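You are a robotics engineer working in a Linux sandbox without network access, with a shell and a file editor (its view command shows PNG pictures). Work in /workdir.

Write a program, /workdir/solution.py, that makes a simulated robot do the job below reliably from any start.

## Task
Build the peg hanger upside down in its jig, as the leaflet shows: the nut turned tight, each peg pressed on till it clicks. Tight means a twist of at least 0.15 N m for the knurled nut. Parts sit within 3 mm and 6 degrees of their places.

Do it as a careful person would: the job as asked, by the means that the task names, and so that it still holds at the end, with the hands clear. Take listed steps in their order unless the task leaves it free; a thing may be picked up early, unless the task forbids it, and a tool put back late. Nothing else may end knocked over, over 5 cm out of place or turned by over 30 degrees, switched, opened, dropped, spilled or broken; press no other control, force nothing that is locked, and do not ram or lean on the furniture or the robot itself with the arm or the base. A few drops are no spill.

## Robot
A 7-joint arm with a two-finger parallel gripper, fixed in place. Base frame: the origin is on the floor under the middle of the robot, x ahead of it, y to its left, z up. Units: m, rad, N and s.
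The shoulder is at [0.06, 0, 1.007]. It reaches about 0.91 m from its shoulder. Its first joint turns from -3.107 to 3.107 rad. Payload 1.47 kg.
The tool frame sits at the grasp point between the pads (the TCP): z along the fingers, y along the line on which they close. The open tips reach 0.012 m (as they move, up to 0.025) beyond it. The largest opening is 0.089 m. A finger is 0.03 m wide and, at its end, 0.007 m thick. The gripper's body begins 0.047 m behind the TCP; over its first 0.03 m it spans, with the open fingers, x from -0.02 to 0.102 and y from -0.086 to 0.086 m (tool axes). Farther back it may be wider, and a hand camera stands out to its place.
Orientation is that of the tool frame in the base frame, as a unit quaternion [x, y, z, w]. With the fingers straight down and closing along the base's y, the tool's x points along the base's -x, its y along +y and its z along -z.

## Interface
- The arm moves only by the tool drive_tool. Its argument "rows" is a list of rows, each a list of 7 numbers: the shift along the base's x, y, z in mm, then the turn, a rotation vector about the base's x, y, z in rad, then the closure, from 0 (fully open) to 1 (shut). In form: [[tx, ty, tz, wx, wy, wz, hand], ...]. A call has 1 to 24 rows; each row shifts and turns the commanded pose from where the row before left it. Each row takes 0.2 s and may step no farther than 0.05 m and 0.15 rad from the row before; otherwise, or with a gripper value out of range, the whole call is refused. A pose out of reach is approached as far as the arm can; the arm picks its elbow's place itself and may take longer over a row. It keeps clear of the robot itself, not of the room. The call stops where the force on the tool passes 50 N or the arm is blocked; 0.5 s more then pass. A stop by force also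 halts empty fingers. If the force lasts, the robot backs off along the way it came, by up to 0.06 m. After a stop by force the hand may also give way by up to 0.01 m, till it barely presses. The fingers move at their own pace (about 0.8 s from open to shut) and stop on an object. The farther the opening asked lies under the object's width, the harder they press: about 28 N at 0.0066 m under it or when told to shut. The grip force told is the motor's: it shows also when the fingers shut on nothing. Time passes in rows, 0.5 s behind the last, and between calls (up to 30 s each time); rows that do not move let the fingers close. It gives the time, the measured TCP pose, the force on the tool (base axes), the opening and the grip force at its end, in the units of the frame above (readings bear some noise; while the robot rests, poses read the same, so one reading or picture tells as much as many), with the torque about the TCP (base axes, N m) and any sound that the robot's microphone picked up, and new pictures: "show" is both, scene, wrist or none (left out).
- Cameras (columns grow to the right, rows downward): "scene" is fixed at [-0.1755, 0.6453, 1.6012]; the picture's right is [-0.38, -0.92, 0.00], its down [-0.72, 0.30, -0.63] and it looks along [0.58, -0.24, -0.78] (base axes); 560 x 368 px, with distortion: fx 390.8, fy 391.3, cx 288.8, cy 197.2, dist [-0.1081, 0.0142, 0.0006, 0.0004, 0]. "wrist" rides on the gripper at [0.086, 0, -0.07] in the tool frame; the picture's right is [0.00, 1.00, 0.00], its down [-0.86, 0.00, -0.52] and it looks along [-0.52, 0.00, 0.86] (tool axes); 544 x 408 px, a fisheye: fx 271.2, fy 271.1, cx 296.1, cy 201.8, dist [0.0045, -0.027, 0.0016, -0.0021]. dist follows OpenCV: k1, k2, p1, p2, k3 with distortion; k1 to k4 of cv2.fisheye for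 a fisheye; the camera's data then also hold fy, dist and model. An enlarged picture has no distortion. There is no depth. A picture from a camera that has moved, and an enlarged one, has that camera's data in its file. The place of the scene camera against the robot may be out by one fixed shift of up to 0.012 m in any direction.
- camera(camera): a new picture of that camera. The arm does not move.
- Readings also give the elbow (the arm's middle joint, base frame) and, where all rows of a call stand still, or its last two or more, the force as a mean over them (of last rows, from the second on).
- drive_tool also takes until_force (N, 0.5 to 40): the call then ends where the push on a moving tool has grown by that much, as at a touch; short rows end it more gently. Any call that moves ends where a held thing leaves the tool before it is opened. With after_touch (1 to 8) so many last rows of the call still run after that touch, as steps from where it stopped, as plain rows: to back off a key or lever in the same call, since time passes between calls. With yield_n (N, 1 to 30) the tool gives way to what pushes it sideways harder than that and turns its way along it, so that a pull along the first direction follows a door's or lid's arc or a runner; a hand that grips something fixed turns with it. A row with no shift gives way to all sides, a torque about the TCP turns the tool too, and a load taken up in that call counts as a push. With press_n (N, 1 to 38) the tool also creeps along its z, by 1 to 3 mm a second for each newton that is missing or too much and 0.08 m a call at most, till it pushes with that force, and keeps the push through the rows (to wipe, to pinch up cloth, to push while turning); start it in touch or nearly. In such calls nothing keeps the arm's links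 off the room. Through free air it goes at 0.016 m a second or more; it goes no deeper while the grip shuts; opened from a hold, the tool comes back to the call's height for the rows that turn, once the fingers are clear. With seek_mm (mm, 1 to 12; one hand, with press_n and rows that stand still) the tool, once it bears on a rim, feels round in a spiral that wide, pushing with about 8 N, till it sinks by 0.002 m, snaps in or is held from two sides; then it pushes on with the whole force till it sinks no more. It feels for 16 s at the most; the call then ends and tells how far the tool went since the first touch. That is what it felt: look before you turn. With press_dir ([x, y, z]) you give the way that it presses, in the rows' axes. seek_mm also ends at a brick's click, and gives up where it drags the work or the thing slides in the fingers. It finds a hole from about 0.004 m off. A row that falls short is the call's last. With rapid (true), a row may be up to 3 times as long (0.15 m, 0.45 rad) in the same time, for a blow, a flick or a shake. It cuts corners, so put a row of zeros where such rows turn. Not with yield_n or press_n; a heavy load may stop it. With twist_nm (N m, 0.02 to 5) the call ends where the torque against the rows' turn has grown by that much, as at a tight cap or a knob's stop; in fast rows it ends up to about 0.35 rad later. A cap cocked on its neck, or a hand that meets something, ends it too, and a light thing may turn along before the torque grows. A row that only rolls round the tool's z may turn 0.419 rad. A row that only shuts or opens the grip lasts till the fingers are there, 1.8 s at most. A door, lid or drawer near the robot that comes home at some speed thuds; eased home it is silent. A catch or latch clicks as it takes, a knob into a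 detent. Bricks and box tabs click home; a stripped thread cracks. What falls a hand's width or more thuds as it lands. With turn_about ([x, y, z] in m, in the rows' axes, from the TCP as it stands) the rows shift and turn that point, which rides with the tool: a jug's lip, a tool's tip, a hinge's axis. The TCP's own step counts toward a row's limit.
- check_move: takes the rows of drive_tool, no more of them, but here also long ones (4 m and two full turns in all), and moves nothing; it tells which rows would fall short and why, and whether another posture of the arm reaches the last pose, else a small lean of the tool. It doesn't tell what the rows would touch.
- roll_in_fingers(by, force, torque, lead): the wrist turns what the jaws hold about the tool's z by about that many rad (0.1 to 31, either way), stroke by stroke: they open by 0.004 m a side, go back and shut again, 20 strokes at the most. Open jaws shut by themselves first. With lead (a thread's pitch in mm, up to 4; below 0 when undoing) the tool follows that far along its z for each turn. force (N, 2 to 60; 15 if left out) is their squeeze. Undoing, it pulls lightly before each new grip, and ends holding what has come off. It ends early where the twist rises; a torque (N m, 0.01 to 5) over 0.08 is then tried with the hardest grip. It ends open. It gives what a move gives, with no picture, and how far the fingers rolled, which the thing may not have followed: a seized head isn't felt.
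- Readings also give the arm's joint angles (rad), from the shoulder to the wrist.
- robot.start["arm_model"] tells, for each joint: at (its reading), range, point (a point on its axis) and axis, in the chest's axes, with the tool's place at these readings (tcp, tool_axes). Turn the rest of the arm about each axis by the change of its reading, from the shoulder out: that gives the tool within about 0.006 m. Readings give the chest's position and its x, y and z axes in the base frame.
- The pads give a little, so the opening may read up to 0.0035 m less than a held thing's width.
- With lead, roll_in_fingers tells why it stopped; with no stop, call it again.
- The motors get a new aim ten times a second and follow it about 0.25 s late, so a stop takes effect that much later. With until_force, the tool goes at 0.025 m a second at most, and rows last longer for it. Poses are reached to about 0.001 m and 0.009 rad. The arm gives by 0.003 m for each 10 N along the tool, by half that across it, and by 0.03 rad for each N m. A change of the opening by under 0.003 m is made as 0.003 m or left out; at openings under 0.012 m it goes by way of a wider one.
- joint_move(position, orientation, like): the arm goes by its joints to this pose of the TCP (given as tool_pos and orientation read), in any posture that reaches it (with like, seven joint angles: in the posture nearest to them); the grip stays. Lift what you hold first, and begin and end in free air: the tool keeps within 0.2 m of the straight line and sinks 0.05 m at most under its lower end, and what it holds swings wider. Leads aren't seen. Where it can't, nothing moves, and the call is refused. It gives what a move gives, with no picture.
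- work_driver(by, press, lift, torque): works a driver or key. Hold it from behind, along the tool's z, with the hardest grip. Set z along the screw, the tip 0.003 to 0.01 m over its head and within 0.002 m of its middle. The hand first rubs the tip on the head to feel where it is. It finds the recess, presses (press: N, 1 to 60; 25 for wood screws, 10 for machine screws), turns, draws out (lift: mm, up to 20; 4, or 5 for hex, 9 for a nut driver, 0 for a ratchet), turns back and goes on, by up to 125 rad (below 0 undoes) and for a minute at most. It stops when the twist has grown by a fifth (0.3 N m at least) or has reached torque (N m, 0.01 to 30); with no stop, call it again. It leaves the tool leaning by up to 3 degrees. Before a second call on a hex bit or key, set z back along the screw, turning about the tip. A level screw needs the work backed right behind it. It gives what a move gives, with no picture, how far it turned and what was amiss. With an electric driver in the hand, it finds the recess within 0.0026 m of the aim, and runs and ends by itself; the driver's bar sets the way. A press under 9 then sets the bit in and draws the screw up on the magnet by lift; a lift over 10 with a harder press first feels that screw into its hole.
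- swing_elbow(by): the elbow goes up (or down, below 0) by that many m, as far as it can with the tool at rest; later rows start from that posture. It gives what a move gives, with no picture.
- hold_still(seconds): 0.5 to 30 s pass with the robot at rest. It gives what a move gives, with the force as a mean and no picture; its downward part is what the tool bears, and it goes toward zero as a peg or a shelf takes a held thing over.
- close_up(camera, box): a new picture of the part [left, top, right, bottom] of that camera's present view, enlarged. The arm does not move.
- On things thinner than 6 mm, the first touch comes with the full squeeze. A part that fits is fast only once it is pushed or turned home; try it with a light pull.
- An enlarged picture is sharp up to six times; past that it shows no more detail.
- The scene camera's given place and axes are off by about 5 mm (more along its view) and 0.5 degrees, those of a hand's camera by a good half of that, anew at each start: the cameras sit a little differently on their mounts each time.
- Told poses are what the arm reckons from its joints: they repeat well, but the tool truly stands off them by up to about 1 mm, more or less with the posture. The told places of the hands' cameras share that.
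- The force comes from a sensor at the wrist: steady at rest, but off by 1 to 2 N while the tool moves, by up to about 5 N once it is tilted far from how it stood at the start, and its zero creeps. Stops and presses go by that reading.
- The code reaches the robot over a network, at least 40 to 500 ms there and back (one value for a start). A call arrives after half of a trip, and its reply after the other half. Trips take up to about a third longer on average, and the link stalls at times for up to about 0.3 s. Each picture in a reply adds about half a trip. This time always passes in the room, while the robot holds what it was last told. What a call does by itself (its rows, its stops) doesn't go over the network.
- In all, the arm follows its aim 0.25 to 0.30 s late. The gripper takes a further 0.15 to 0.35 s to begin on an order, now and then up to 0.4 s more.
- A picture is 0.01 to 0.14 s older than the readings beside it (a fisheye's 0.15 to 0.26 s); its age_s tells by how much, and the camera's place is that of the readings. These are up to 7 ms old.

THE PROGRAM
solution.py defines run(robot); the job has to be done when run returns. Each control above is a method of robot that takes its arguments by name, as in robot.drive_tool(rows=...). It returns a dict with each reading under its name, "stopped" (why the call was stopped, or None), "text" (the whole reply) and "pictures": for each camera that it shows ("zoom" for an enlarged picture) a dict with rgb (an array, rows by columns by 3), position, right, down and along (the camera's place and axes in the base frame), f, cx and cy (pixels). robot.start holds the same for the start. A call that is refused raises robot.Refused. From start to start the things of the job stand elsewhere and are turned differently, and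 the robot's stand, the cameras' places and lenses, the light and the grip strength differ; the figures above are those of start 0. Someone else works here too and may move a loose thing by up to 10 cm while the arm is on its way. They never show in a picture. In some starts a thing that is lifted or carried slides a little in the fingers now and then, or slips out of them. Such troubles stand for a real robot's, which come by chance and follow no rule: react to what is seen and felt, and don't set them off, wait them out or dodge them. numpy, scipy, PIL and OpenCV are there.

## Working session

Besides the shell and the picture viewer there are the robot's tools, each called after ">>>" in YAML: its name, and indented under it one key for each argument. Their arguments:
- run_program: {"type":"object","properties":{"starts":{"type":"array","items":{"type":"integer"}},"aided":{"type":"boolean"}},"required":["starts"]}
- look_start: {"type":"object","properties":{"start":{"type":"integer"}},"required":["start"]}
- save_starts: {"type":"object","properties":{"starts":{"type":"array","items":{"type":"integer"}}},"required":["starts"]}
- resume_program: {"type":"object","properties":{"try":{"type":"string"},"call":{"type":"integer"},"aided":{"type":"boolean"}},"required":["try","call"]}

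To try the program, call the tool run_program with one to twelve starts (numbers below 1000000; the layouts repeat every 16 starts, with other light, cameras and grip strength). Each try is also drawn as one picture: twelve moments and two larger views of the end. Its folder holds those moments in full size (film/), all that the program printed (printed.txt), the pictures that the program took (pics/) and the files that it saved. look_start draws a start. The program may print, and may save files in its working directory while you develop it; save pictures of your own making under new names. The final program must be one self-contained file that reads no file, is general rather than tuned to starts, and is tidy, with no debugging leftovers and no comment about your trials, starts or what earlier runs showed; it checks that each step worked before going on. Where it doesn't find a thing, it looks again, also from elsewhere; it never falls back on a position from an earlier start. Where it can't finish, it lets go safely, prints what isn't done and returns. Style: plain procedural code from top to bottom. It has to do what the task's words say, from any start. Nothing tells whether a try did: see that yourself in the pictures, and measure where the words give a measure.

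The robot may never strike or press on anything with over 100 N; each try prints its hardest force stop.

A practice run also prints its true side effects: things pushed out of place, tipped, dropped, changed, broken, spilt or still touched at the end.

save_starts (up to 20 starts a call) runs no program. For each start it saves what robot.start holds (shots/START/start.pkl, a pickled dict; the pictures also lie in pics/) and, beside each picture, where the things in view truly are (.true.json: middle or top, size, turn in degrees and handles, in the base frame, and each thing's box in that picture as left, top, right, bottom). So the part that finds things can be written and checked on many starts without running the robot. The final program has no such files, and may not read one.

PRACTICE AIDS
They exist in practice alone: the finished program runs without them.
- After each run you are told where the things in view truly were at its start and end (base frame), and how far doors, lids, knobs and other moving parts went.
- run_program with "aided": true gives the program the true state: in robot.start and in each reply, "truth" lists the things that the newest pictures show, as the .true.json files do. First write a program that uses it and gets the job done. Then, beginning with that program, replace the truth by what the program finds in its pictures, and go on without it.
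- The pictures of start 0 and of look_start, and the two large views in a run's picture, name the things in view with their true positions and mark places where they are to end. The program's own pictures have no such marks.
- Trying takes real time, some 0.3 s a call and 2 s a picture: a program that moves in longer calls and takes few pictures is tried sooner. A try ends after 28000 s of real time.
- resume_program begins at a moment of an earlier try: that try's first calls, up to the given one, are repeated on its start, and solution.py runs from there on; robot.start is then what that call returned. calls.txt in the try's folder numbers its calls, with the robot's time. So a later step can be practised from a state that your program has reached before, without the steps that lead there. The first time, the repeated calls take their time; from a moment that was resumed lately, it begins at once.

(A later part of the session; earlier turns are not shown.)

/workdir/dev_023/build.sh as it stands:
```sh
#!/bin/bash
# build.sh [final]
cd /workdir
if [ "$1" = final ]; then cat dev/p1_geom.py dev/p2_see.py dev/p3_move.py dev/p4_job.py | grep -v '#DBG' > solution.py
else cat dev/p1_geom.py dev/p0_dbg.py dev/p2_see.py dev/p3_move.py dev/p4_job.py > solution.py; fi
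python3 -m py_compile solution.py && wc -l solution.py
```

```bash
cd /workdir; cp good_023.py solution.py; for s in 24 26; do echo "=== $s"; grep -v " cand " runs/032_start$s/log.txt | grep -B9 -A9 "passed its limit.*\[" | cut -c1-210; done; echo === 20;  grep -v " cand " runs/032_start20/log.txt | awk '/SHOVED arm/{p=1} p' | cut -c1-200 | head -75
```

```text
=== 24
[ 217.8|v19]    gripped 9.1 28.0 [-0.4  0.1  0.1]
[ 231.1|v19] SHOVED arm 155 3.46
[ 231.1|v19] == last 0
[ 234.1|v20] survey [('arm', 409.0, 286.0, -89), ('arm', 514.0, 286.0, -89), ('arm', 549.0, 286.0, -88), ('arm', 445.0, 286.0, -88), ('arm', 374.0, 286.0, -88), ('arm', 479.0, 286.0, -89)]
[ 234.1|v20]       spots [(-270.0, -134.0, 3579), (-169.0, -59.0, 1190)]
[ 251.7|v23]    STRAY arm [400.0, 194.0, 786.0] 0.87 (array([-146.82,  -49.45,   12.51]), array([-0.01,  0.  ,  1.  ]))
[ 251.7|v23] == arm 1 0
[ 268.9|v24]    close look arm 0.89 0.8 [ 0.06  0.83  0.06  0.01 -0.03 -0.15]
[ 268.9|v24]    grip arm room 7.69 lean 0.01 True 9.0 [38.  -8.5  2.5]
[ 270.9|v24]   REPLY ['stopped in row 3: the force on the tool passed its limit at 50 N (the readings are from after the stop); the commanded pose is now the measured one'] [-0.8, 0.1, 1.4]
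[ 270.9|v24]    MISS [  6.97 -13.78  36.11] stopped in row 3: the force on the tool passed its limit at 50 N (the readings are from after the stop); the commanded pose is now the measured one
[ 270.9|v24] !! arm 1 the arm did not get there (stopped in row 3: the force on the tool passed its limit at 50 N (the readings are from after the stop); the commanded pose is now the measured one)
[ 270.9|v24] == arm 1 1
[ 274.2|v25] survey [('arm', 549.0, 286.0, -88), ('arm', 514.0, 286.0, -88), ('arm', 409.0, 287.0, -88), ('arm', 479.0, 286.0, -89), ('arm', 445.0, 286.0, -88), ('arm', 374.0, 287.0, -88)]
[ 274.2|v25]       spots [(-269.0, -134.0, 3565), (-169.0, -59.0, 1190)]
[ 292.1|v28]    STRAY arm [399.0, 194.0, 786.0] 0.92 (array([-147.52,  -49.34,   12.88]), array([-0., -0.,  1.]))
[ 304.7|v29]    close look arm 0.85 0.51 [0.49 0.3  0.42 0.02 0.04 0.05]
[ 304.7|v29]    grip arm room 8.02 lean 0.0 False 9.0 [38.   -8.86  2.75]
[ 310.6|v29]    gripped 9.1 28.3 [-0.2  0.2  0.4]
=== 26
[ 133.2|v14]    gripped 9.2 28.2 [0.3 0.1 0.2]
[ 145.5|v14] SHOVED arm 155 2.76
[ 145.5|v14] == last 0
[ 148.5|v15] survey [('arm', 233.0, 635.0, -43), ('arm', 160.0, 561.0, -43), ('arm', 184.0, 586.0, -43), ('arm', 208.0, 610.0, -43), ('arm', 282.0, 686.0, -43), ('arm', 257.0, 660.0, -43)]
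[ 148.5|v15]       spots [(-222.0, -122.0, 649), (-164.0, 67.0, 1199)]
[ 163.2|v18]    STRAY arm [308.0, 577.0, 786.0] 0.94 (array([-144.1 ,   58.14,   14.71]), array([0., 0., 1.]))
[ 163.2|v18] == arm 1 0
[ 178.3|v19]    close look arm 0.91 0.8 [-0.46 -0.47 -0.04  0.01 -0.   -0.09]
[ 178.3|v19]    grip arm room 4.98 lean 0.0 True 9.0 [38.  -8.5  2.5]
[ 180.0|v19]   REPLY ['stopped in row 3: the force on the tool passed its limit at 50 N (the readings are from after the stop); the commanded pose is now the measured one'] [-0.3, 0.7, -0.3]
[ 180.0|v19]    MISS [  1.75 -11.43  32.59] stopped in row 3: the force on the tool passed its limit at 50 N (the readings are from after the stop); the commanded pose is now the measured one
[ 180.0|v19] !! arm 1 the arm did not get there (stopped in row 3: the force on the tool passed its limit at 50 N (the readings are from after the stop); the commanded pose is now the measured one)
[ 180.0|v19] == arm 1 1
[ 183.1|v20] survey [('arm', 233.0, 635.0, -43), ('arm', 184.0, 585.0, -43), ('arm', 159.0, 560.0, -43), ('arm', 208.0, 610.0, -43), ('arm', 257.0, 660.0, -43), ('arm', 282.0, 685.0, -43)]
[ 183.1|v20]       spots [(-220.0, -122.0, 448), (-164.0, 67.0, 1200)]
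[ 198.4|v23]    STRAY arm [308.0, 576.0, 786.0] 0.95 (array([-144.03,   57.99,   13.6 ]), array([-0.,  0.,  1.]))
[ 210.8|v24]    close look arm 0.88 0.59 [ 0.23 -0.55 -0.46 -0.01 -0.04 -0.02]
[ 210.8|v24]    grip arm room 3.71 lean 0.01 False 9.0 [38.   -8.86  2.75]
[ 215.8|v24]    gripped 9.2 28.4 [-0.2  0.4  0.1]
=== 20
[ 233.1|v21] SHOVED arm 155 3.14
[ 233.1|v21] == last 0
[ 235.8|v22] survey [('arm', 353.0, 685.0, -43), ('arm', 255.0, 586.0, -43), ('arm', 279.0, 611.0, -43), ('arm', 328.0, 660.0, -43), ('arm', 206.0, 536.0, -43), ('arm', 230.0, 561.0, -43), ('arm', 304
[ 235.8|v22]       spots [(-274.0, -128.0, 4366), (-173.0, -4.0, 1115)]
[ 252.2|v25]    STRAY arm [323.0, 532.0, 786.0] 0.93 (array([-153.95,   -3.97,   20.87]), array([-0.14,  0.25,  0.96]))
[ 252.2|v25] == arm 1 0
[ 252.2|v25]    drag arm 154.0 1219 2
[ 273.4|v25] !! arm 1 the arm lay under the ring
[ 273.4|v25] == arm 1 1
[ 280.3|v26] survey [('arm', 353.0, 685.0, -43), ('arm', 329.0, 660.0, -43), ('arm', 279.0, 611.0, -43), ('arm', 205.0, 536.0, -43), ('arm', 230.0, 561.0, -43), ('arm', 304.0, 635.0, -43), ('arm', 262
[ 280.3|v26]       spots [(-273.0, -129.0, 4246), (-308.0, -8.0, 372), (-163.0, -6.0, 853)]
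[ 297.4|v29]    STRAY arm [328.0, 523.0, 786.0] 0.95 (array([-153.99,   -4.05,   20.59]), array([-0.14,  0.25,  0.96]))
[ 297.4|v29]    drag arm 154.04 1219 2
[ 318.7|v29] !! arm 1 the arm lay under the ring
[ 318.7|v29] == arm 1 2
[ 325.7|v30] survey [('arm', 353.0, 685.0, -43), ('arm', 329.0, 660.0, -43), ('arm', 279.0, 611.0, -43), ('arm', 205.0, 537.0, -43), ('arm', 230.0, 561.0, -43), ('arm', 304.0, 636.0, -43), ('arm', 262
[ 325.7|v30]       spots [(-273.0, -129.0, 3888), (-308.0, -7.0, 368), (-164.0, -6.0, 848)]
[ 343.5|v33]    STRAY arm [328.0, 523.0, 786.0] 0.95 (array([-154.08,   -4.08,   20.54]), array([-0.14,  0.25,  0.96]))
[ 356.1|v34] survey [('disc', 746.0, 261.0, 0), ('nut', 653.0, 235.0, 1), ('peg', 655.0, 140.0, 137), ('peg', 606.0, 91.0, 136), ('peg', 570.0, 126.0, 133), ('peg', 549.0, 246.0, 137), ('peg', 499.0, 
[ 356.1|v34]       spots []
[ 374.8|v35] survey [('arm', 353.0, 685.0, -43), ('arm', 280.0, 611.0, -43), ('arm', 255.0, 587.0, -43), ('arm', 329.0, 661.0, -43), ('arm', 205.0, 537.0, -43), ('arm', 304.0, 636.0, -43), ('arm', 230
[ 374.8|v35]       spots [(-306.0, -128.0, 2931)]
[ 392.0|v38]    STRAY arm [141.0, 536.0, 786.0] 0.3 (array([-291.17, -227.81,   25.81]), array([-0.09,  1.  , -0.04]))
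[ 406.5|v39] survey [('peg', 550.0, 245.0, 134)]
[ 406.5|v39]       spots []
[ 413.6|v40] survey [('arm', 231.0, 562.0, -43), ('arm', 206.0, 537.0, -43), ('arm', 255.0, 587.0, -43), ('arm', 280.0, 611.0, -43)]
[ 413.6|v40]       spots [(-296.0, -132.0, 263)]
[ 429.5|v43]    STRAY arm [145.0, 526.0, 786.0] 0.4 (array([-296.52, -230.95,   20.63]), array([-0.05,  0.99, -0.09]))
[ 442.3|v44] survey [('arm', 280.0, 611.0, -43), ('arm', 304.0, 636.0, -43), ('arm', 329.0, 661.0, -43), ('arm', 354.0, 685.0, -43)]
[ 442.3|v44]       spots []
[ 455.0|v45] survey [('disc', 747.0, 260.0, 0), ('nut', 654.0, 234.0, -7)]
[ 455.0|v45]       spots []
[ 458.7|v46] survey [('disc', 746.0, 259.0, 0), ('nut', 653.0, 233.0, 22), ('peg', 655.0, 139.0, 137), ('peg', 619.0, 174.0, 141), ('peg', 570.0, 125.0, 137), ('peg', 605.0, 90.0, 138), ('peg', 588.0,
[ 458.7|v46]       spots []
[ 478.2|v47]    close look arm 0.37 0.87 [ 5.48 -5.43 -0.05 -0.    0.01  5.17]
[ 478.2|v47] !! arm 1 the arm is not where it was
[ 478.2|v47] == arm 1 3
[ 482.1|v48] survey [('arm', 353.0, 685.0, -43), ('arm', 279.0, 611.0, -43), ('arm', 328.0, 660.0, -43), ('arm', 254.0, 586.0, -43), ('arm', 205.0, 537.0, -43), ('arm', 230.0, 561.0, -43), ('arm', 303
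[ 482.1|v48]       spots [(-280.0, -129.0, 4177), (-173.0, -4.0, 1110)]
[ 499.4|v51]    STRAY arm [159.0, 517.0, 786.0] 0.43 (array([-277.73, -228.95,   11.42]), array([ 0.25,  0.97, -0.07]))
[ 512.2|v52] survey [('disc', 746.0, 260.0, 0), ('nut', 653.0, 234.0, 21), ('peg', 655.0, 140.0, 137), ('peg', 606.0, 90.0, 136), ('peg', 620.0, 175.0, 130), ('peg', 570.0, 126.0, 134), ('peg', 535.0,
[ 512.2|v52]       spots []
[ 530.8|v53] survey [('arm', 353.0, 686.0, -43), ('arm', 279.0, 611.0, -43), ('arm', 254.0, 587.0, -43), ('arm', 328.0, 661.0, -43), ('arm', 205.0, 537.0, -43), ('arm', 304.0, 636.0, -43), ('arm', 229
[ 530.8|v53]       spots [(-307.0, -128.0, 3061), (-169.0, -3.0, 794)]
[ 548.9|v56]    STRAY arm [140.0, 536.0, 786.0] 0.25 (array([-320.2 , -227.09,   15.13]), array([-0.21, -0.98, -0.04]))
[ 562.8|v57] survey [('peg', 550.0, 244.0, 127)]
[ 562.8|v57]       spots [(-157.0, -8.0, 477), (-106.0, -1.0, 531)]
[ 575.5|v60]    STRAY arm [373.0, 486.0, 786.0] 0.9 (array([-153.6 ,   -4.21,   21.29]), array([-0.14,  0.26,  0.96]))
[ 591.9|v61] survey [('arm', 205.0, 537.0, -43), ('arm', 230.0, 562.0, -43), ('arm', 255.0, 587.0, -43), ('arm', 280.0, 611.0, -43)]
[ 591.9|v61]       spots [(-297.0, -132.0, 263)]
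[ 599.7|v62] survey [('arm', 279.0, 611.0, -43), ('arm', 303.0, 635.0, -43), ('arm', 328.0, 661.0, -43), ('arm', 353.0, 685.0, -43), ('arm', 253.0, 586.0, -44)]
[ 599.7|v62]       spots []
[ 612.7|v63] survey [('disc', 747.0, 260.0, 0), ('nut', 654.0, 234.0, 6)]
[ 612.7|v63]       spots []
[ 616.5|v64] survey [('disc', 746.0, 259.0, 0), ('nut', 653.0, 233.0, 23), ('peg', 655.0, 140.0, 136), ('peg', 619.0, 174.0, 141), ('peg', 570.0, 125.0, 137), ('peg', 554.0, 240.0, 135), ('peg', 588.0
[ 616.5|v64]       spots []
[ 616.5|v64]    drag arm 153.66 1218 2
[ 644.5|v64] !! arm 1 the arm lay under the ring
[ 644.5|v64] == arm 1 4
[ 651.4|v65] survey [('arm', 353.0, 685.0, -43), ('arm', 328.0, 660.0, -43), ('arm', 279.0, 611.0, -43), ('arm', 255.0, 586.0, -43), ('arm', 205.0, 537.0, -43), ('arm', 230.0, 561.0, -43), ('arm', 304
[ 651.4|v65]       spots [(-275.0, -129.0, 4081), (-173.0, -4.0, 1119)]
[ 669.4|v68]    STRAY arm [163.0, 513.0, 786.0] 0.31 (array([-284.1 , -227.87,   13.34]), array([-0.53, -0.85, -0.05]))
[ 682.9|v69] survey [('disc', 747.0, 260.0, 0), ('nut', 654.0, 234.0, 21), ('peg', 655.0, 140.0, 137), ('peg', 606.0, 90.0, 136), ('peg', 620.0, 175.0, 130), ('peg', 535.0, 161.0, 133), ('peg', 571.0,
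[ 682.9|v69]       spots []
[ 700.2|v70] survey [('arm', 353.0, 685.0, -43), ('arm', 279.0, 611.0, -43), ('arm', 255.0, 586.0, -43), ('arm', 329.0, 660.0, -43), ('arm', 205.0, 537.0, -43), ('arm', 304.0, 636.0, -43), ('arm', 230
[ 700.2|v70]       spots [(-306.0, -128.0, 2904)]
[ 710.1|v71] survey [('peg', 549.0, 245.0, 127)]
[ 710.1|v71]       spots []
[ 716.8|v72] survey [('arm', 205.0, 537.0, -43), ('arm', 230.0, 562.0, -43), ('arm', 279.0, 611.0, -43), ('arm', 255.0, 587.0, -43)]
[ 716.8|v72]       spots [(-298.0, -132.0, 259)]
[ 724.0|v73] survey [('arm', 304.0, 636.0, -43), ('arm', 279.0, 611.0, -43), ('arm', 329.0, 661.0, -43), ('arm', 353.0, 685.0, -43)]
[ 724.0|v73]       spots []
[ 736.2|v74] survey [('disc', 747.0, 260.0, 0), ('nut', 654.0, 234.0, -13)]
[ 736.2|v74]       spots []
[ 739.8|v75] survey [('disc', 746.0, 259.0, 0), ('nut', 653.0, 234.0, 0), ('peg', 655.0, 140.0, 137), ('peg', 619.0, 174.0, 141), ('peg', 605.0, 90.0, 138), ('peg', 589.0, 205.0, 136), ('peg', 568.0, 
```

```bash
cd /workdir; grep -v " cand " runs/032_start27/log.txt | awk '/SHOVED hub/{p=1} p' | cut -c1-220 | head -70
```

```text
[  80.1|v9] SHOVED hub 168 0.52
[  80.1|v9] == hub 0
[  83.1|v10] survey [('hub', 504.0, 334.0, 75), ('nut', 548.0, 199.0, -2), ('peg', 479.0, 175.0, 136), ('peg', 443.0, 210.0, 134)]
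[  89.6|v11]    close look hub 0.87 1.0 [ 0.21  0.96 -0.23  0.01  0.    0.24]
[  89.6|v11]    grip hub room 9.0 lean 0.0 True 26.0 [ 0.   0.  17.5]
[  95.4|v11]    gripped 26.0 27.6 [0.  0.4 0.4]
[  95.4|v11]    slide out [ 0.01 -0.   26.  ] [ 19.43 -22.86   0.  ]
[ 109.9|v12]    hold 0.89 [ 0.49  0.03 -0.06  0.02 -0.28  0.03] slid 0.89 [ 0.52  0.03 -0.1   0.02 -0.29  0.03] opening 26.0
[ 111.8|v12]    line_up miss [0.14 0.4  0.  ]
[ 117.2|v12]    set_down gap 0.9 lateral [0.63 0.58] force [-0.7 -1.   5.5] None
[ 120.4|v13]    placed hub 0.9 [-0.03 -0.12  0.9   0.32 -0.05 -0.02]
[ 120.4|v13] == shove 0
[ 125.8|v14]    close look arm 0.96 0.64 [-0.65  0.99  0.05 -0.   -0.02  0.26]
[ 125.8|v14]    grip arm room 2.99 lean 0.0 True 9.0 [38.  -8.5  2.5]
[ 131.0|v14]    gripped 9.2 27.7 [-0.5  0.3  0.3]
[ 141.6|v14] SHOVED arm 170 3.39
[ 141.6|v14] == last 0
[ 144.9|v15] survey [('arm', 221.0, 625.0, -43), ('arm', 196.0, 600.0, -43), ('arm', 122.0, 526.0, -43), ('arm', 147.0, 551.0, -43), ('arm', 98.0, 501.0, -43), ('arm', 172.0, 576.0, -43)]
[ 144.9|v15]       spots [(-280.0, -134.0, 4216), (-177.0, -53.0, 1938)]
[ 162.3|v18]    STRAY arm [179.0, 465.0, 784.0] 0.94 (array([-165.17,  -58.54,    8.59]), array([0.01, 1.  , 0.01]))
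[ 162.3|v18] == arm 1 0
[ 175.0|v19]    close look arm 0.99 0.14 [ 1.85  1.45 -0.19  0.5  -0.17 -0.75]
[ 175.0|v19]    grip arm room 9.87 lean 0.0 False 13.5 [ 52.   -13.7    6.75]
[ 179.9|v19]    gripped 14.0 28.1 [-0.1  0.7  0.7]
[ 179.9|v19]    slide out [ 0.07 -0.04 26.  ] [-45.56 -20.59   0.  ]
[ 187.4|v19]    places -196.95 -1.97
[ 217.7|v19]    put aside arm [210.    50.     9.78] [-0.39  0.59  0.22  0.2   0.07  0.03] tilt 1.5 roll -1.04 [0.761, 0.539, -0.251, 1.862, 0.126, 0.815, 0.972] [-0.2  0.1  0.6]
[ 225.8|v20] survey [('disc', 640.0, 225.0, 0), ('nut', 547.0, 199.0, 21), ('peg', 549.0, 105.0, 137), ('peg', 514.0, 140.0, 136), ('peg', 429.0, 125.0, 133), ('peg', 478.0, 175.0, 133), ('peg', 393.0, 161.0, 132), ('peg
[ 225.8|v20]       spots [(217.0, 57.0, 2190)]
[ 246.7|v23]    STRAY arm [536.0, 266.0, 784.0] 0.93 (array([208.31,  48.47,   8.09]), array([0.01, 1.  , 0.01]))
[ 259.2|v24]    close look arm 0.91 0.14 [-0.45  0.85 -0.39  0.23 -0.04 -0.09]
[ 259.2|v24]    grip arm room 5.11 lean 0.01 False 13.5 [ 0.   -2.    6.75]
[ 263.9|v24]    gripped 14.0 27.5 [-0.3  0.3  0.2]
[ 265.8|v24]    places -158.5 4.71
[ 294.3|v24]    put aside arm [210.   100.     9.78] [ 0.07  0.06 -0.19 -0.11 -0.1  -0.1 ] tilt 1.5 roll 2.26 [0.478, 0.555, 0.175, 1.792, -0.18, 0.866, -2.131] [-0.1  0.1  0.7]
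[ 307.9|v25] survey [('disc', 641.0, 225.0, 0), ('nut', 548.0, 199.0, 20), ('peg', 479.0, 175.0, 133), ('peg', 514.0, 140.0, 137), ('peg', 443.0, 210.0, 134)]
[ 307.9|v25]       spots [(217.0, 109.0, 2173)]
[ 325.9|v28]    STRAY arm [572.0, 303.0, 784.0] 0.22 (array([189.51, 214.54,  -4.39]), array([-0.24, -0.12, -0.96]))
[ 339.8|v29] survey [('disc', 640.0, 225.0, 0), ('nut', 547.0, 200.0, 29), ('peg', 549.0, 104.0, 137), ('peg', 464.0, 90.0, 134), ('peg', 478.0, 175.0, 138), ('peg', 500.0, 55.0, 136), ('peg', 514.0, 140.0, 133), ('peg',
[ 339.8|v29]       spots [(219.0, 103.0, 1895)]
[ 363.2|v32]    STRAY arm [569.0, 298.0, 784.0] 0.95 (array([209.92,  99.38,   7.15]), array([0.01, 1.  , 0.01]))
[ 374.5|v33]    close look arm 0.84 0.14 [-0.04  0.47 -0.15  0.32  0.07  0.43]
[ 374.5|v33]    grip arm room 18.09 lean 0.02 False 13.5 [ 0.   -2.    6.75]
[ 379.2|v33]    gripped 14.0 27.6 [-0.5  0.2  0.1]
[ 381.3|v33]    places -156.56 -17.61
[ 408.6|v33]    put aside arm [210.    50.     9.78] [-0.2  -1.07 -0.25 -0.03  0.38  0.1 ] tilt 1.5 roll 2.03 [0.164, 0.503, 0.496, 1.946, -0.361, 0.843, -1.768] [ 0.  -0.2  0.6]
[ 421.2|v34] survey [('disc', 640.0, 225.0, 0), ('nut', 547.0, 199.0, -1), ('peg', 514.0, 140.0, 136), ('peg', 549.0, 105.0, 137), ('peg', 478.0, 175.0, 133), ('peg', 429.0, 126.0, 134), ('peg', 393.0, 161.0, 134), ('peg
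[ 421.2|v34]       spots [(219.0, 58.0, 2189)]
[ 441.8|v37]    STRAY arm [538.0, 265.0, 784.0] 0.92 (array([209.91,  50.26,   8.59]), array([0.01, 1.  , 0.  ]))
[ 453.7|v38]    close look arm 0.92 0.14 [ 0.61  0.93  0.1   0.14  0.03 -0.4 ]
[ 453.7|v38]    grip arm room 8.69 lean 0.0 False 13.5 [ 0.   -2.    6.75]
[ 458.2|v38]    gripped 14.0 27.9 [-0.3  0.6 -0.3]
[ 460.1|v38]    places -158.2 -21.61
[ 485.2|v38]    put aside arm [210.    50.     9.78] [ 0.2   0.33  0.01 -0.31  0.55 -0.  ] tilt 1.5 roll 2.03 [0.049, 0.543, 0.628, 1.936, -0.456, 0.876, -1.712] [-0.2 -0.2  1.2]
[ 498.3|v39] survey [('disc', 640.0, 225.0, 0), ('nut', 547.0, 199.0, 22), ('peg', 549.0, 105.0, 136), ('peg', 514.0, 140.0, 136), ('peg', 478.0, 175.0, 134), ('peg', 429.0, 125.0, 135), ('peg', 393.0, 161.0, 132), ('peg
[ 498.3|v39]       spots [(219.0, 58.0, 2199)]
[ 517.9|v42]    STRAY arm [538.0, 266.0, 784.0] 0.92 (array([209.46,  49.82,   7.89]), array([0.01, 1.  , 0.  ]))
[ 530.6|v43]    close look arm 0.75 0.14 [ 0.53  0.88 -0.3   0.32 -0.06 -0.15]
[ 530.6|v43]    grip arm room 7.6 lean 0.01 False 13.5 [ 0.   -2.    6.75]
[ 535.3|v43]    gripped 14.0 27.9 [ 0.3  0.3 -0.2]
[ 537.2|v43]    places -155.72 -22.55
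[ 563.8|v43]    put aside arm [210.    50.     9.78] [ 0.53 -0.29 -0.3  -0.25  0.69  0.08] tilt 1.5 roll 2.04 [-0.07, 0.599, 0.768, 1.927, -0.567, 0.913, -1.644] [0.2 0.3 0.4]
[ 569.1|v43] !! arm 1 the arm does not stay upright
[ 569.1|v43] == arm 1 1
[ 577.4|v44] survey [('disc', 641.0, 226.0, 0), ('nut', 547.0, 200.0, 22), ('peg', 514.0, 140.0, 136), ('peg', 549.0, 105.0, 137), ('peg', 429.0, 126.0, 134), ('peg', 478.0, 175.0, 134), ('peg', 443.0, 211.0, 134), ('peg
[ 577.4|v44]       spots [(219.0, 59.0, 2194)]
[ 598.2|v47]    STRAY arm [539.0, 266.0, 784.0] 0.92 (array([209.92,  50.51,   8.18]), array([0.01, 1.  , 0.  ]))
[ 611.1|v48]    close look arm 0.87 0.14 [ 0.58  0.89 -0.07  0.19 -0.05 -0.26]
[ 611.1|v48]    grip arm room 8.43 lean 0.01 False 13.5 [ 0.   -2.    6.75]
[ 615.9|v48]    gripped 14.0 28.0 [-0.3  0.4  0.2]
```

```bash
cd /workdir; echo == 20; grep -v " cand " runs/032_start20/log.txt | grep -B4 -A14 "!! shove" | cut -c1-190; echo == 28; grep -v " cand " runs/032_start28/log.txt | grep -B5 "!! shove" | cut -c1-190; echo == 24; grep -v " cand " runs/032_start24/log.txt | awk '/SHOVED hub/{p=1} p' | head -34 | cut -c1-190; echo == drags; grep -h "drag\|slide out" runs/032_start2{0,3,4,6,8}/log.txt | cut -c1-130; python3 dev/rv.py 032_start24 3 f $(grep "hold" runs/032_start24/log.txt | head -3 | sed 's/.*|v\([0-9]*\)\].*/\1/' | tr '\n' ' ')
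```

```text
== 20
[ 784.3|v79]    close look disc 0.96 1.0 [ 1.02  0.41 -0.13 -0.02  0.01 -0.  ]
[ 784.3|v79]    grip disc room 55.72 lean 0.12 True 35.0 [0. 0. 5.]
[ 789.4|v79]    gripped 34.8 28.4 [-0.1 -0.3  0.4]
[ 810.8|v79]    MISS [ 5.34 -6.24  0.85] None
[ 810.8|v79] !! shove the arm did not get there (it fell short)
[ 810.8|v79] == shove 1
[ 810.8|v79] == disc 0
[ 814.1|v79]    MISS [-5.2   6.   -1.25] None
[ 814.1|v79] !! disc the arm did not get there (it fell short)
[ 814.1|v79] == disc 1
[ 817.0|v80] survey [('disc', 587.0, 380.0, 0), ('nut', 645.0, 244.0, -4), ('peg', 599.0, 99.0, 137), ('peg', 648.0, 149.0, 138), ('peg', 563.0, 134.0, 133), ('peg', 527.0, 169.0, 134), ('pe
[ 817.0|v80]    drag disc 142.26 965 2
[ 839.1|v80]    drag from [ 0.13  0.79 -0.25] [ 48.58 -11.85   0.  ] [-0.5 -0.1  1.1]
[ 843.8|v80]    drag to [ 48.03 -10.21  -0.55] [-1.3  0.3  5.2]
[ 846.6|v80]    MISS [ 0.1 -1.2 -4.7] None
[ 846.6|v80] !! disc the disc lay under the ring
[ 846.6|v80] == disc 2
[ 850.0|v81] survey [('disc', 632.0, 371.0, 0), ('nut', 645.0, 244.0, 24), ('peg', 576.0, 219.0, 135), ('peg', 540.0, 254.0, 134)]
[ 855.8|v82]    close look disc 0.93 1.0 [ 1.59 -0.95  0.26  0.01  0.04 -0.  ]
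== 28
[ 217.5|v17] == shove 0
[ 224.9|v18]    close look arm 0.95 0.67 [ 0.73  0.67  0.07  0.   -0.01  0.04]
[ 224.9|v18]    grip arm room 3.22 lean 0.0 True 9.0 [38.  -8.5  2.5]
[ 231.4|v18]    gripped 9.2 28.4 [-0.4 -0.1 -0.1]
[ 256.5|v18]    MISS [ 1.97  2.94 12.23] None
[ 256.5|v18] !! shove the arm did not get there (it fell short)
== 24
== drags
[ 139.6|v16]    drag hub 115.15 475 2
[ 167.2|v16]    drag from [-0.05  0.57 -1.  ] [ 60.99 -51.78   0.  ] [0.  0.2 0.8]
[ 171.9|v16]    drag to [ 59.95 -50.83  -1.1 ] [-0.6  0.6  6. ]
[ 252.2|v25]    drag arm 154.0 1219 2
[ 297.4|v29]    drag arm 154.04 1219 2
[ 616.5|v64]    drag arm 153.66 1218 2
[ 817.0|v80]    drag disc 142.26 965 2
[ 839.1|v80]    drag from [ 0.13  0.79 -0.25] [ 48.58 -11.85   0.  ] [-0.5 -0.1  1.1]
[ 843.8|v80]    drag to [ 48.03 -10.21  -0.55] [-1.3  0.3  5.2]
[ 108.6|v13]    drag hub 140.92 2047 2
[ 141.1|v13]    drag from [ 0.94  0.17 -0.11] [ 33.09 -50.05   0.  ] [-0.4  0.   0.7]
[ 145.7|v13]    drag to [ 36.14 -49.93  -0.11] [-0.1  0.3  6.1]
[ 320.4|v28]    drag disc 136.94 701 2
[ 342.5|v28]    drag from [-0.25  1.16 -0.77] [ 45.46 -39.15   0.  ] [-1.  -0.2  3.2]
[ 347.2|v28]    drag to [ 46.15 -38.04  -0.77] [-1.7  0.9  6.8]
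[  71.1|v10]    drag hub 152.85 2969 2
[  90.0|v10]    drag from [ 0.38 -0.26 -0.17] [ 12.74 -37.92   0.  ] [-0.3 -0.2  0.4]
[  94.8|v10]    drag to [ 13.58 -37.46  -0.27] [-0.3  1.8  5. ]
[ 310.6|v29]    slide out [ 0.08 -0.08 26.  ] [-49.19  34.36   0.  ]
[ 426.4|v35]    drag disc 151.5 1339 2
[ 442.1|v35]    drag from [-0.17  0.16 -0.48] [ 14.46 -37.3    0.  ] [-0.3  0.3  1. ]
[ 446.9|v35]    drag to [ 14.73 -38.24  -0.38] [-0.1  1.1  4.6]
[  97.0|v11]    slide out [ 0.01 -0.   26.  ] [ 16.44 -25.1    0.  ]
[ 215.8|v24]    slide out [-0.07 -0.13 26.  ] [-66.99  74.24   0.  ]
[ 353.5|v34]    drag disc 149.01 1240 2
[ 376.6|v34]    drag from [ 0.8  -1.08 -0.34] [ 27.17 -41.97   0.  ] [ 0.1 -0.2  0.8]
[ 381.1|v34]    drag to [ 28.7  -41.08  -0.24] [-0.3  1.5  4.9]
[ 128.7|v13]    drag hub 128.09 1251 2
[ 161.1|v13]    drag from [ 0.52  0.52 -0.71] [ 53.06 -45.66   0.  ] [-0.1  0.   0.6]
[ 166.1|v13]    drag to [ 54.92 -43.58  -1.01] [-1.8  0.5  6.8]
```

View /workdir/pics/a.png

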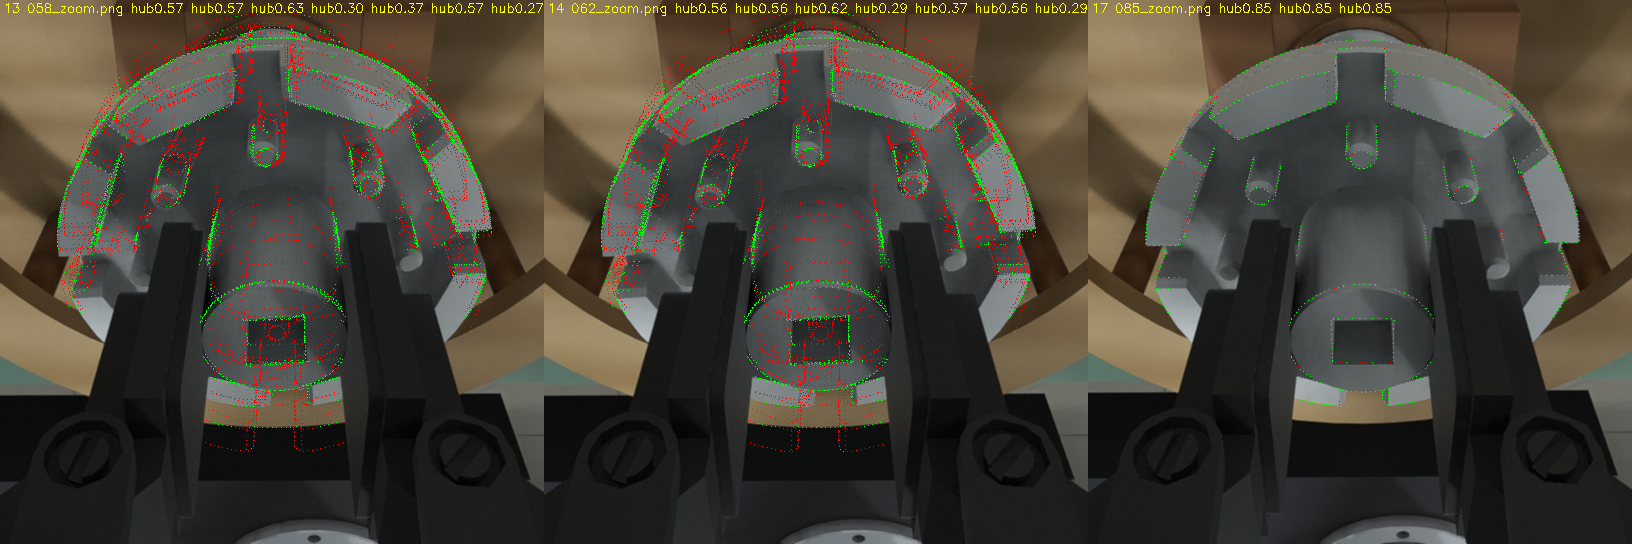

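```bash
cd /workdir; ls; ls dev; wc -l dev/p*.py solution.py; cat dev/build.sh; cat dev/p0_dbg.py
```

```text
__pycache__
dev
dev_009
dev_010
dev_011
dev_012
dev_015
dev_018
dev_023
dev_030
good_023.py
pics
runs
shots
solution.py
start0
__pycache__
build.sh
col.py
devbuild.py
dims.py
fw.py
lg.sh
lib0.py
measure.py
mont.py
ortho.py
p0_dbg.py
p1_geom.py
p2_see.py
p3_move.py
p4_job.py
press.py
rv.py
state.json
sub.py
t_board.py
t_cast.py
t_cast2.py
t_cast3.py
t_cast4.py
t_cast5.py
t_det.py
t_det2.py
t_fp.py
t_hold.py
t_look.py
t_nut83.py
t_plan.py
t_plan2.py
t_plan3.py
t_plan4.py
t_s.py
t_stray.py
t_stray2.py
t_wood.py
    94 dev/p0_dbg.py
   322 dev/p1_geom.py
   418 dev/p2_see.py
   146 dev/p3_move.py
   695 dev/p4_job.py
    21 dev/press.py
  1462 solution.py
  3158 total
#!/bin/bash
# build.sh [final|dev|off]   (off: only the offline copy)
cd /workdir
cat dev/p1_geom.py dev/p0_dbg.py dev/p2_see.py dev/p3_move.py dev/p4_job.py > dev/devbuild.py
python3 -m py_compile dev/devbuild.py
if [ "$1" = final ]; then cat dev/p1_geom.py dev/p2_see.py dev/p3_move.py dev/p4_job.py | grep -v '#DBG' > solution.py
elif [ "$1" = dev ]; then cp dev/devbuild.py solution.py; fi
python3 -m py_compile solution.py && wc -l solution.py
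# ---- development aids
import os, time, pickle
SHORT = True
RESUME = None
np.set_printoptions(precision=2, suppress=True, linewidth=200)
DBG = SimpleNamespace(n=0, k=0, t0=time.time(), views=[], calls=0, quiet=False)
def dbg(*a):
    if DBG.quiet:
        if DBG.quiet == 2: print(*[round(float(x), 2) if isinstance(x, (float, np.floating)) else x for x in a])
        return
    with open('log.txt', 'a') as f:
        print(f'[{S.reply["time_s"]:6.1f}|v{DBG.n}]' if hasattr(S, 'reply') else '', *[round(float(x), 2) if isinstance(x, (float, np.floating)) else x for x in a], flush=True, file=f)
def dbg_reply(r):
    extra = r['text'].split('chest axes')[1].split('\n', 1)[1:]
    extra = [l for l in ''.join(extra).split('\n') if l and 'as much as was asked' not in l and 'stops so far' not in l]
    extra += [l for l in r['text'].split('\n') if l.startswith('heard') and l not in extra]
    if extra: dbg('  REPLY', extra, r['ft_force'])
    q = r['joint angles']
    with open('joints.txt', 'a') as f: print(r['time_s'], *q, *r['tool_pos'], r['elbow'][2], file=f)
def dbg_view(view):
    DBG.n += 1; view.n = DBG.n
    os.makedirs('dbg', exist_ok=True)
    meta = {k: getattr(view, k) for k in ('f', 'centre', 'camera', 'dist', 'tool', 'told', 'n')}
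    meta.update(opening=S.opening, time=S.reply['time_s'], state={k: v for k, v in vars(S).items() if k not in ('robot', 'kit', 'reply')})
    pickle.dump(meta, open(f'dbg/v{DBG.n:03d}.pkl', 'wb'))
def dbg_fit(view, kind, guess, T, share, points, clear, gaps, others):
    if DBG.quiet or not hasattr(view, 'n'): return
    with open('dbg/fits.pkl', 'ab') as f:
        pickle.dump(dict(n=view.n, kind=kind, guess=guess, T=T, share=share, uv=pixels(view, apply(T, points)).astype(np.float32), ok=(clear > .3) & (np.abs(gaps) < .35)), f)
def dbg_trouble():
    try: S.robot.camera(camera='wrist')
    except Exception as e: print(e)
def dbg_drop(kind, where):
    if S.tries: return
    rng = np.random.default_rng(int(S.reply['time_s'] * 1000))
    S.misses = []
    pick(kind)
    move(overhead(S.aim))
    side = -1 if kind == 'arm' else 1
    place = apply(S.board, (side * rng.uniform(*((110, 150) if where else (240, 290))), rng.uniform(*((-70, 70) if where else (-70, -50))), 0)); h = bearing(place) + rng.uniform(-1.5, 1.5)
    lean = rng.uniform(0, .3) * along(rng.uniform(0, 6.3)) + (kind == 'arm') * rng.choice([-1, 1]) * rng.uniform(.4, .8) * along(h)
    travel(overhead(hand_pose(place, h, lean)))
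    S.held = None
    set_opening(50)
    move(raised(S.aim, 20))
    S.doubt = place
    dbg('DROPPED', kind, apply(inv(S.board), place))
def dbg_shove(kind, r, angle, turn=0.0):
    """practice only: leave a part with its middle r from the hook, at an angle in the board's frame"""
    if S.tries: return
    S.misses = []
    pick(kind)
    out = yaw_of(S.board) + angle
    at = lambda r: level(S.board[:3, 3] + r * along(out), out + np.pi + turn) @ pose(-S.kit[kind].middle * (1, 1, 0))
    hand = lambda r: (at(r) @ inv(S.held)) if kind == 'arm' else hand_pose(S.board[:3, 3] + r * along(out) + (0, 0, S.held[2, 3]), out + np.pi * (abs(wrap(out - bearing(S.hook[:3, 3]))) > 1.6))
    first = max(r, 152 if kind == 'arm' else 163)
    far = first + (45 if kind == 'arm' else 25)
    travel(raised(hand(far), 26))
    move(raised(hand(first), 26), step=8)
    feel((0, 0, -30), 3, 2)
    let_go(48, 10, 6)
    if r < first:
        size = {'hub': 42, 'disc': 42, 'nut': 16.5, 'arm': 57}[kind]
        h = lambda r: hand_pose(S.board[:3, 3] + (r + size + 15) * along(out) + (0, 0, TIP + 1.2), out + np.pi * (abs(wrap(out - bearing(S.hook[:3, 3]))) > 1.6))
        travel(raised(h(first + 5), 30), 0)
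        move(h(first + 5), step=8)
        move(h(r), step=3)
        move(h(r + 5), raised(h(r + 5), 60), step=10)
    S.doubt = S.board[:3, 3] + r * along(out)
    dbg('SHOVED', kind, r, angle)
def dbg_steps(steps):
    named = {s[0]: s for s in steps}
    if SHORT == 'hub': return steps[:3]
    rng = np.random.default_rng(int(abs(S.tool[0, 3]) * 1000))
    return steps[:2] + [('shove', dbg_shove, 'hub', rng.choice([115, 128, 142, 168]), rng.uniform(0.35, 0.55)), named['hub'],
                        ('shove', dbg_shove, 'arm', rng.choice([135, 155, 170]), np.pi + rng.uniform(-0.4, 0.4), rng.uniform(-0.2, 0.2)), ('last', dbg_last), named['arm 1'],
                        ('shove', dbg_shove, 'disc', rng.choice([118, 135, 150, 170]), rng.uniform(0.35, 0.55)), ('disc', dbg_fetch, 'disc')]
def dbg_last():
    survey(S.doubt, wanted='arm')
    near = [p for p in S.loose if p[0] == 'arm' and from_hook(middle_of(*p)) < 200]
    S.misses += [middle_of(*p) for p in S.loose if p[0] == 'arm' and from_hook(middle_of(*p)) > 200] * (3 if near else 0)
def dbg_fetch(kind):
    pick(kind); put_aside()


def dbg_resume(steps):
    run, n, first, extra, count = RESUME[min(RESUME, key=lambda t: abs(t - S.reply['time_s']))]
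    st = pickle.load(open(f'/workdir/runs/{run}/dbg/v{n:03d}.pkl', 'rb'))['state']
    for k in ('tool', 'aim', 'opening', 'roll', 'swivel', 'force', 'lens'): st.pop(k, None)
    vars(S).update(st); exec(extra)
    if S.held is not None: S.closure = 1.0
    return steps[[s[0] for s in steps].index(first):][:count]
```

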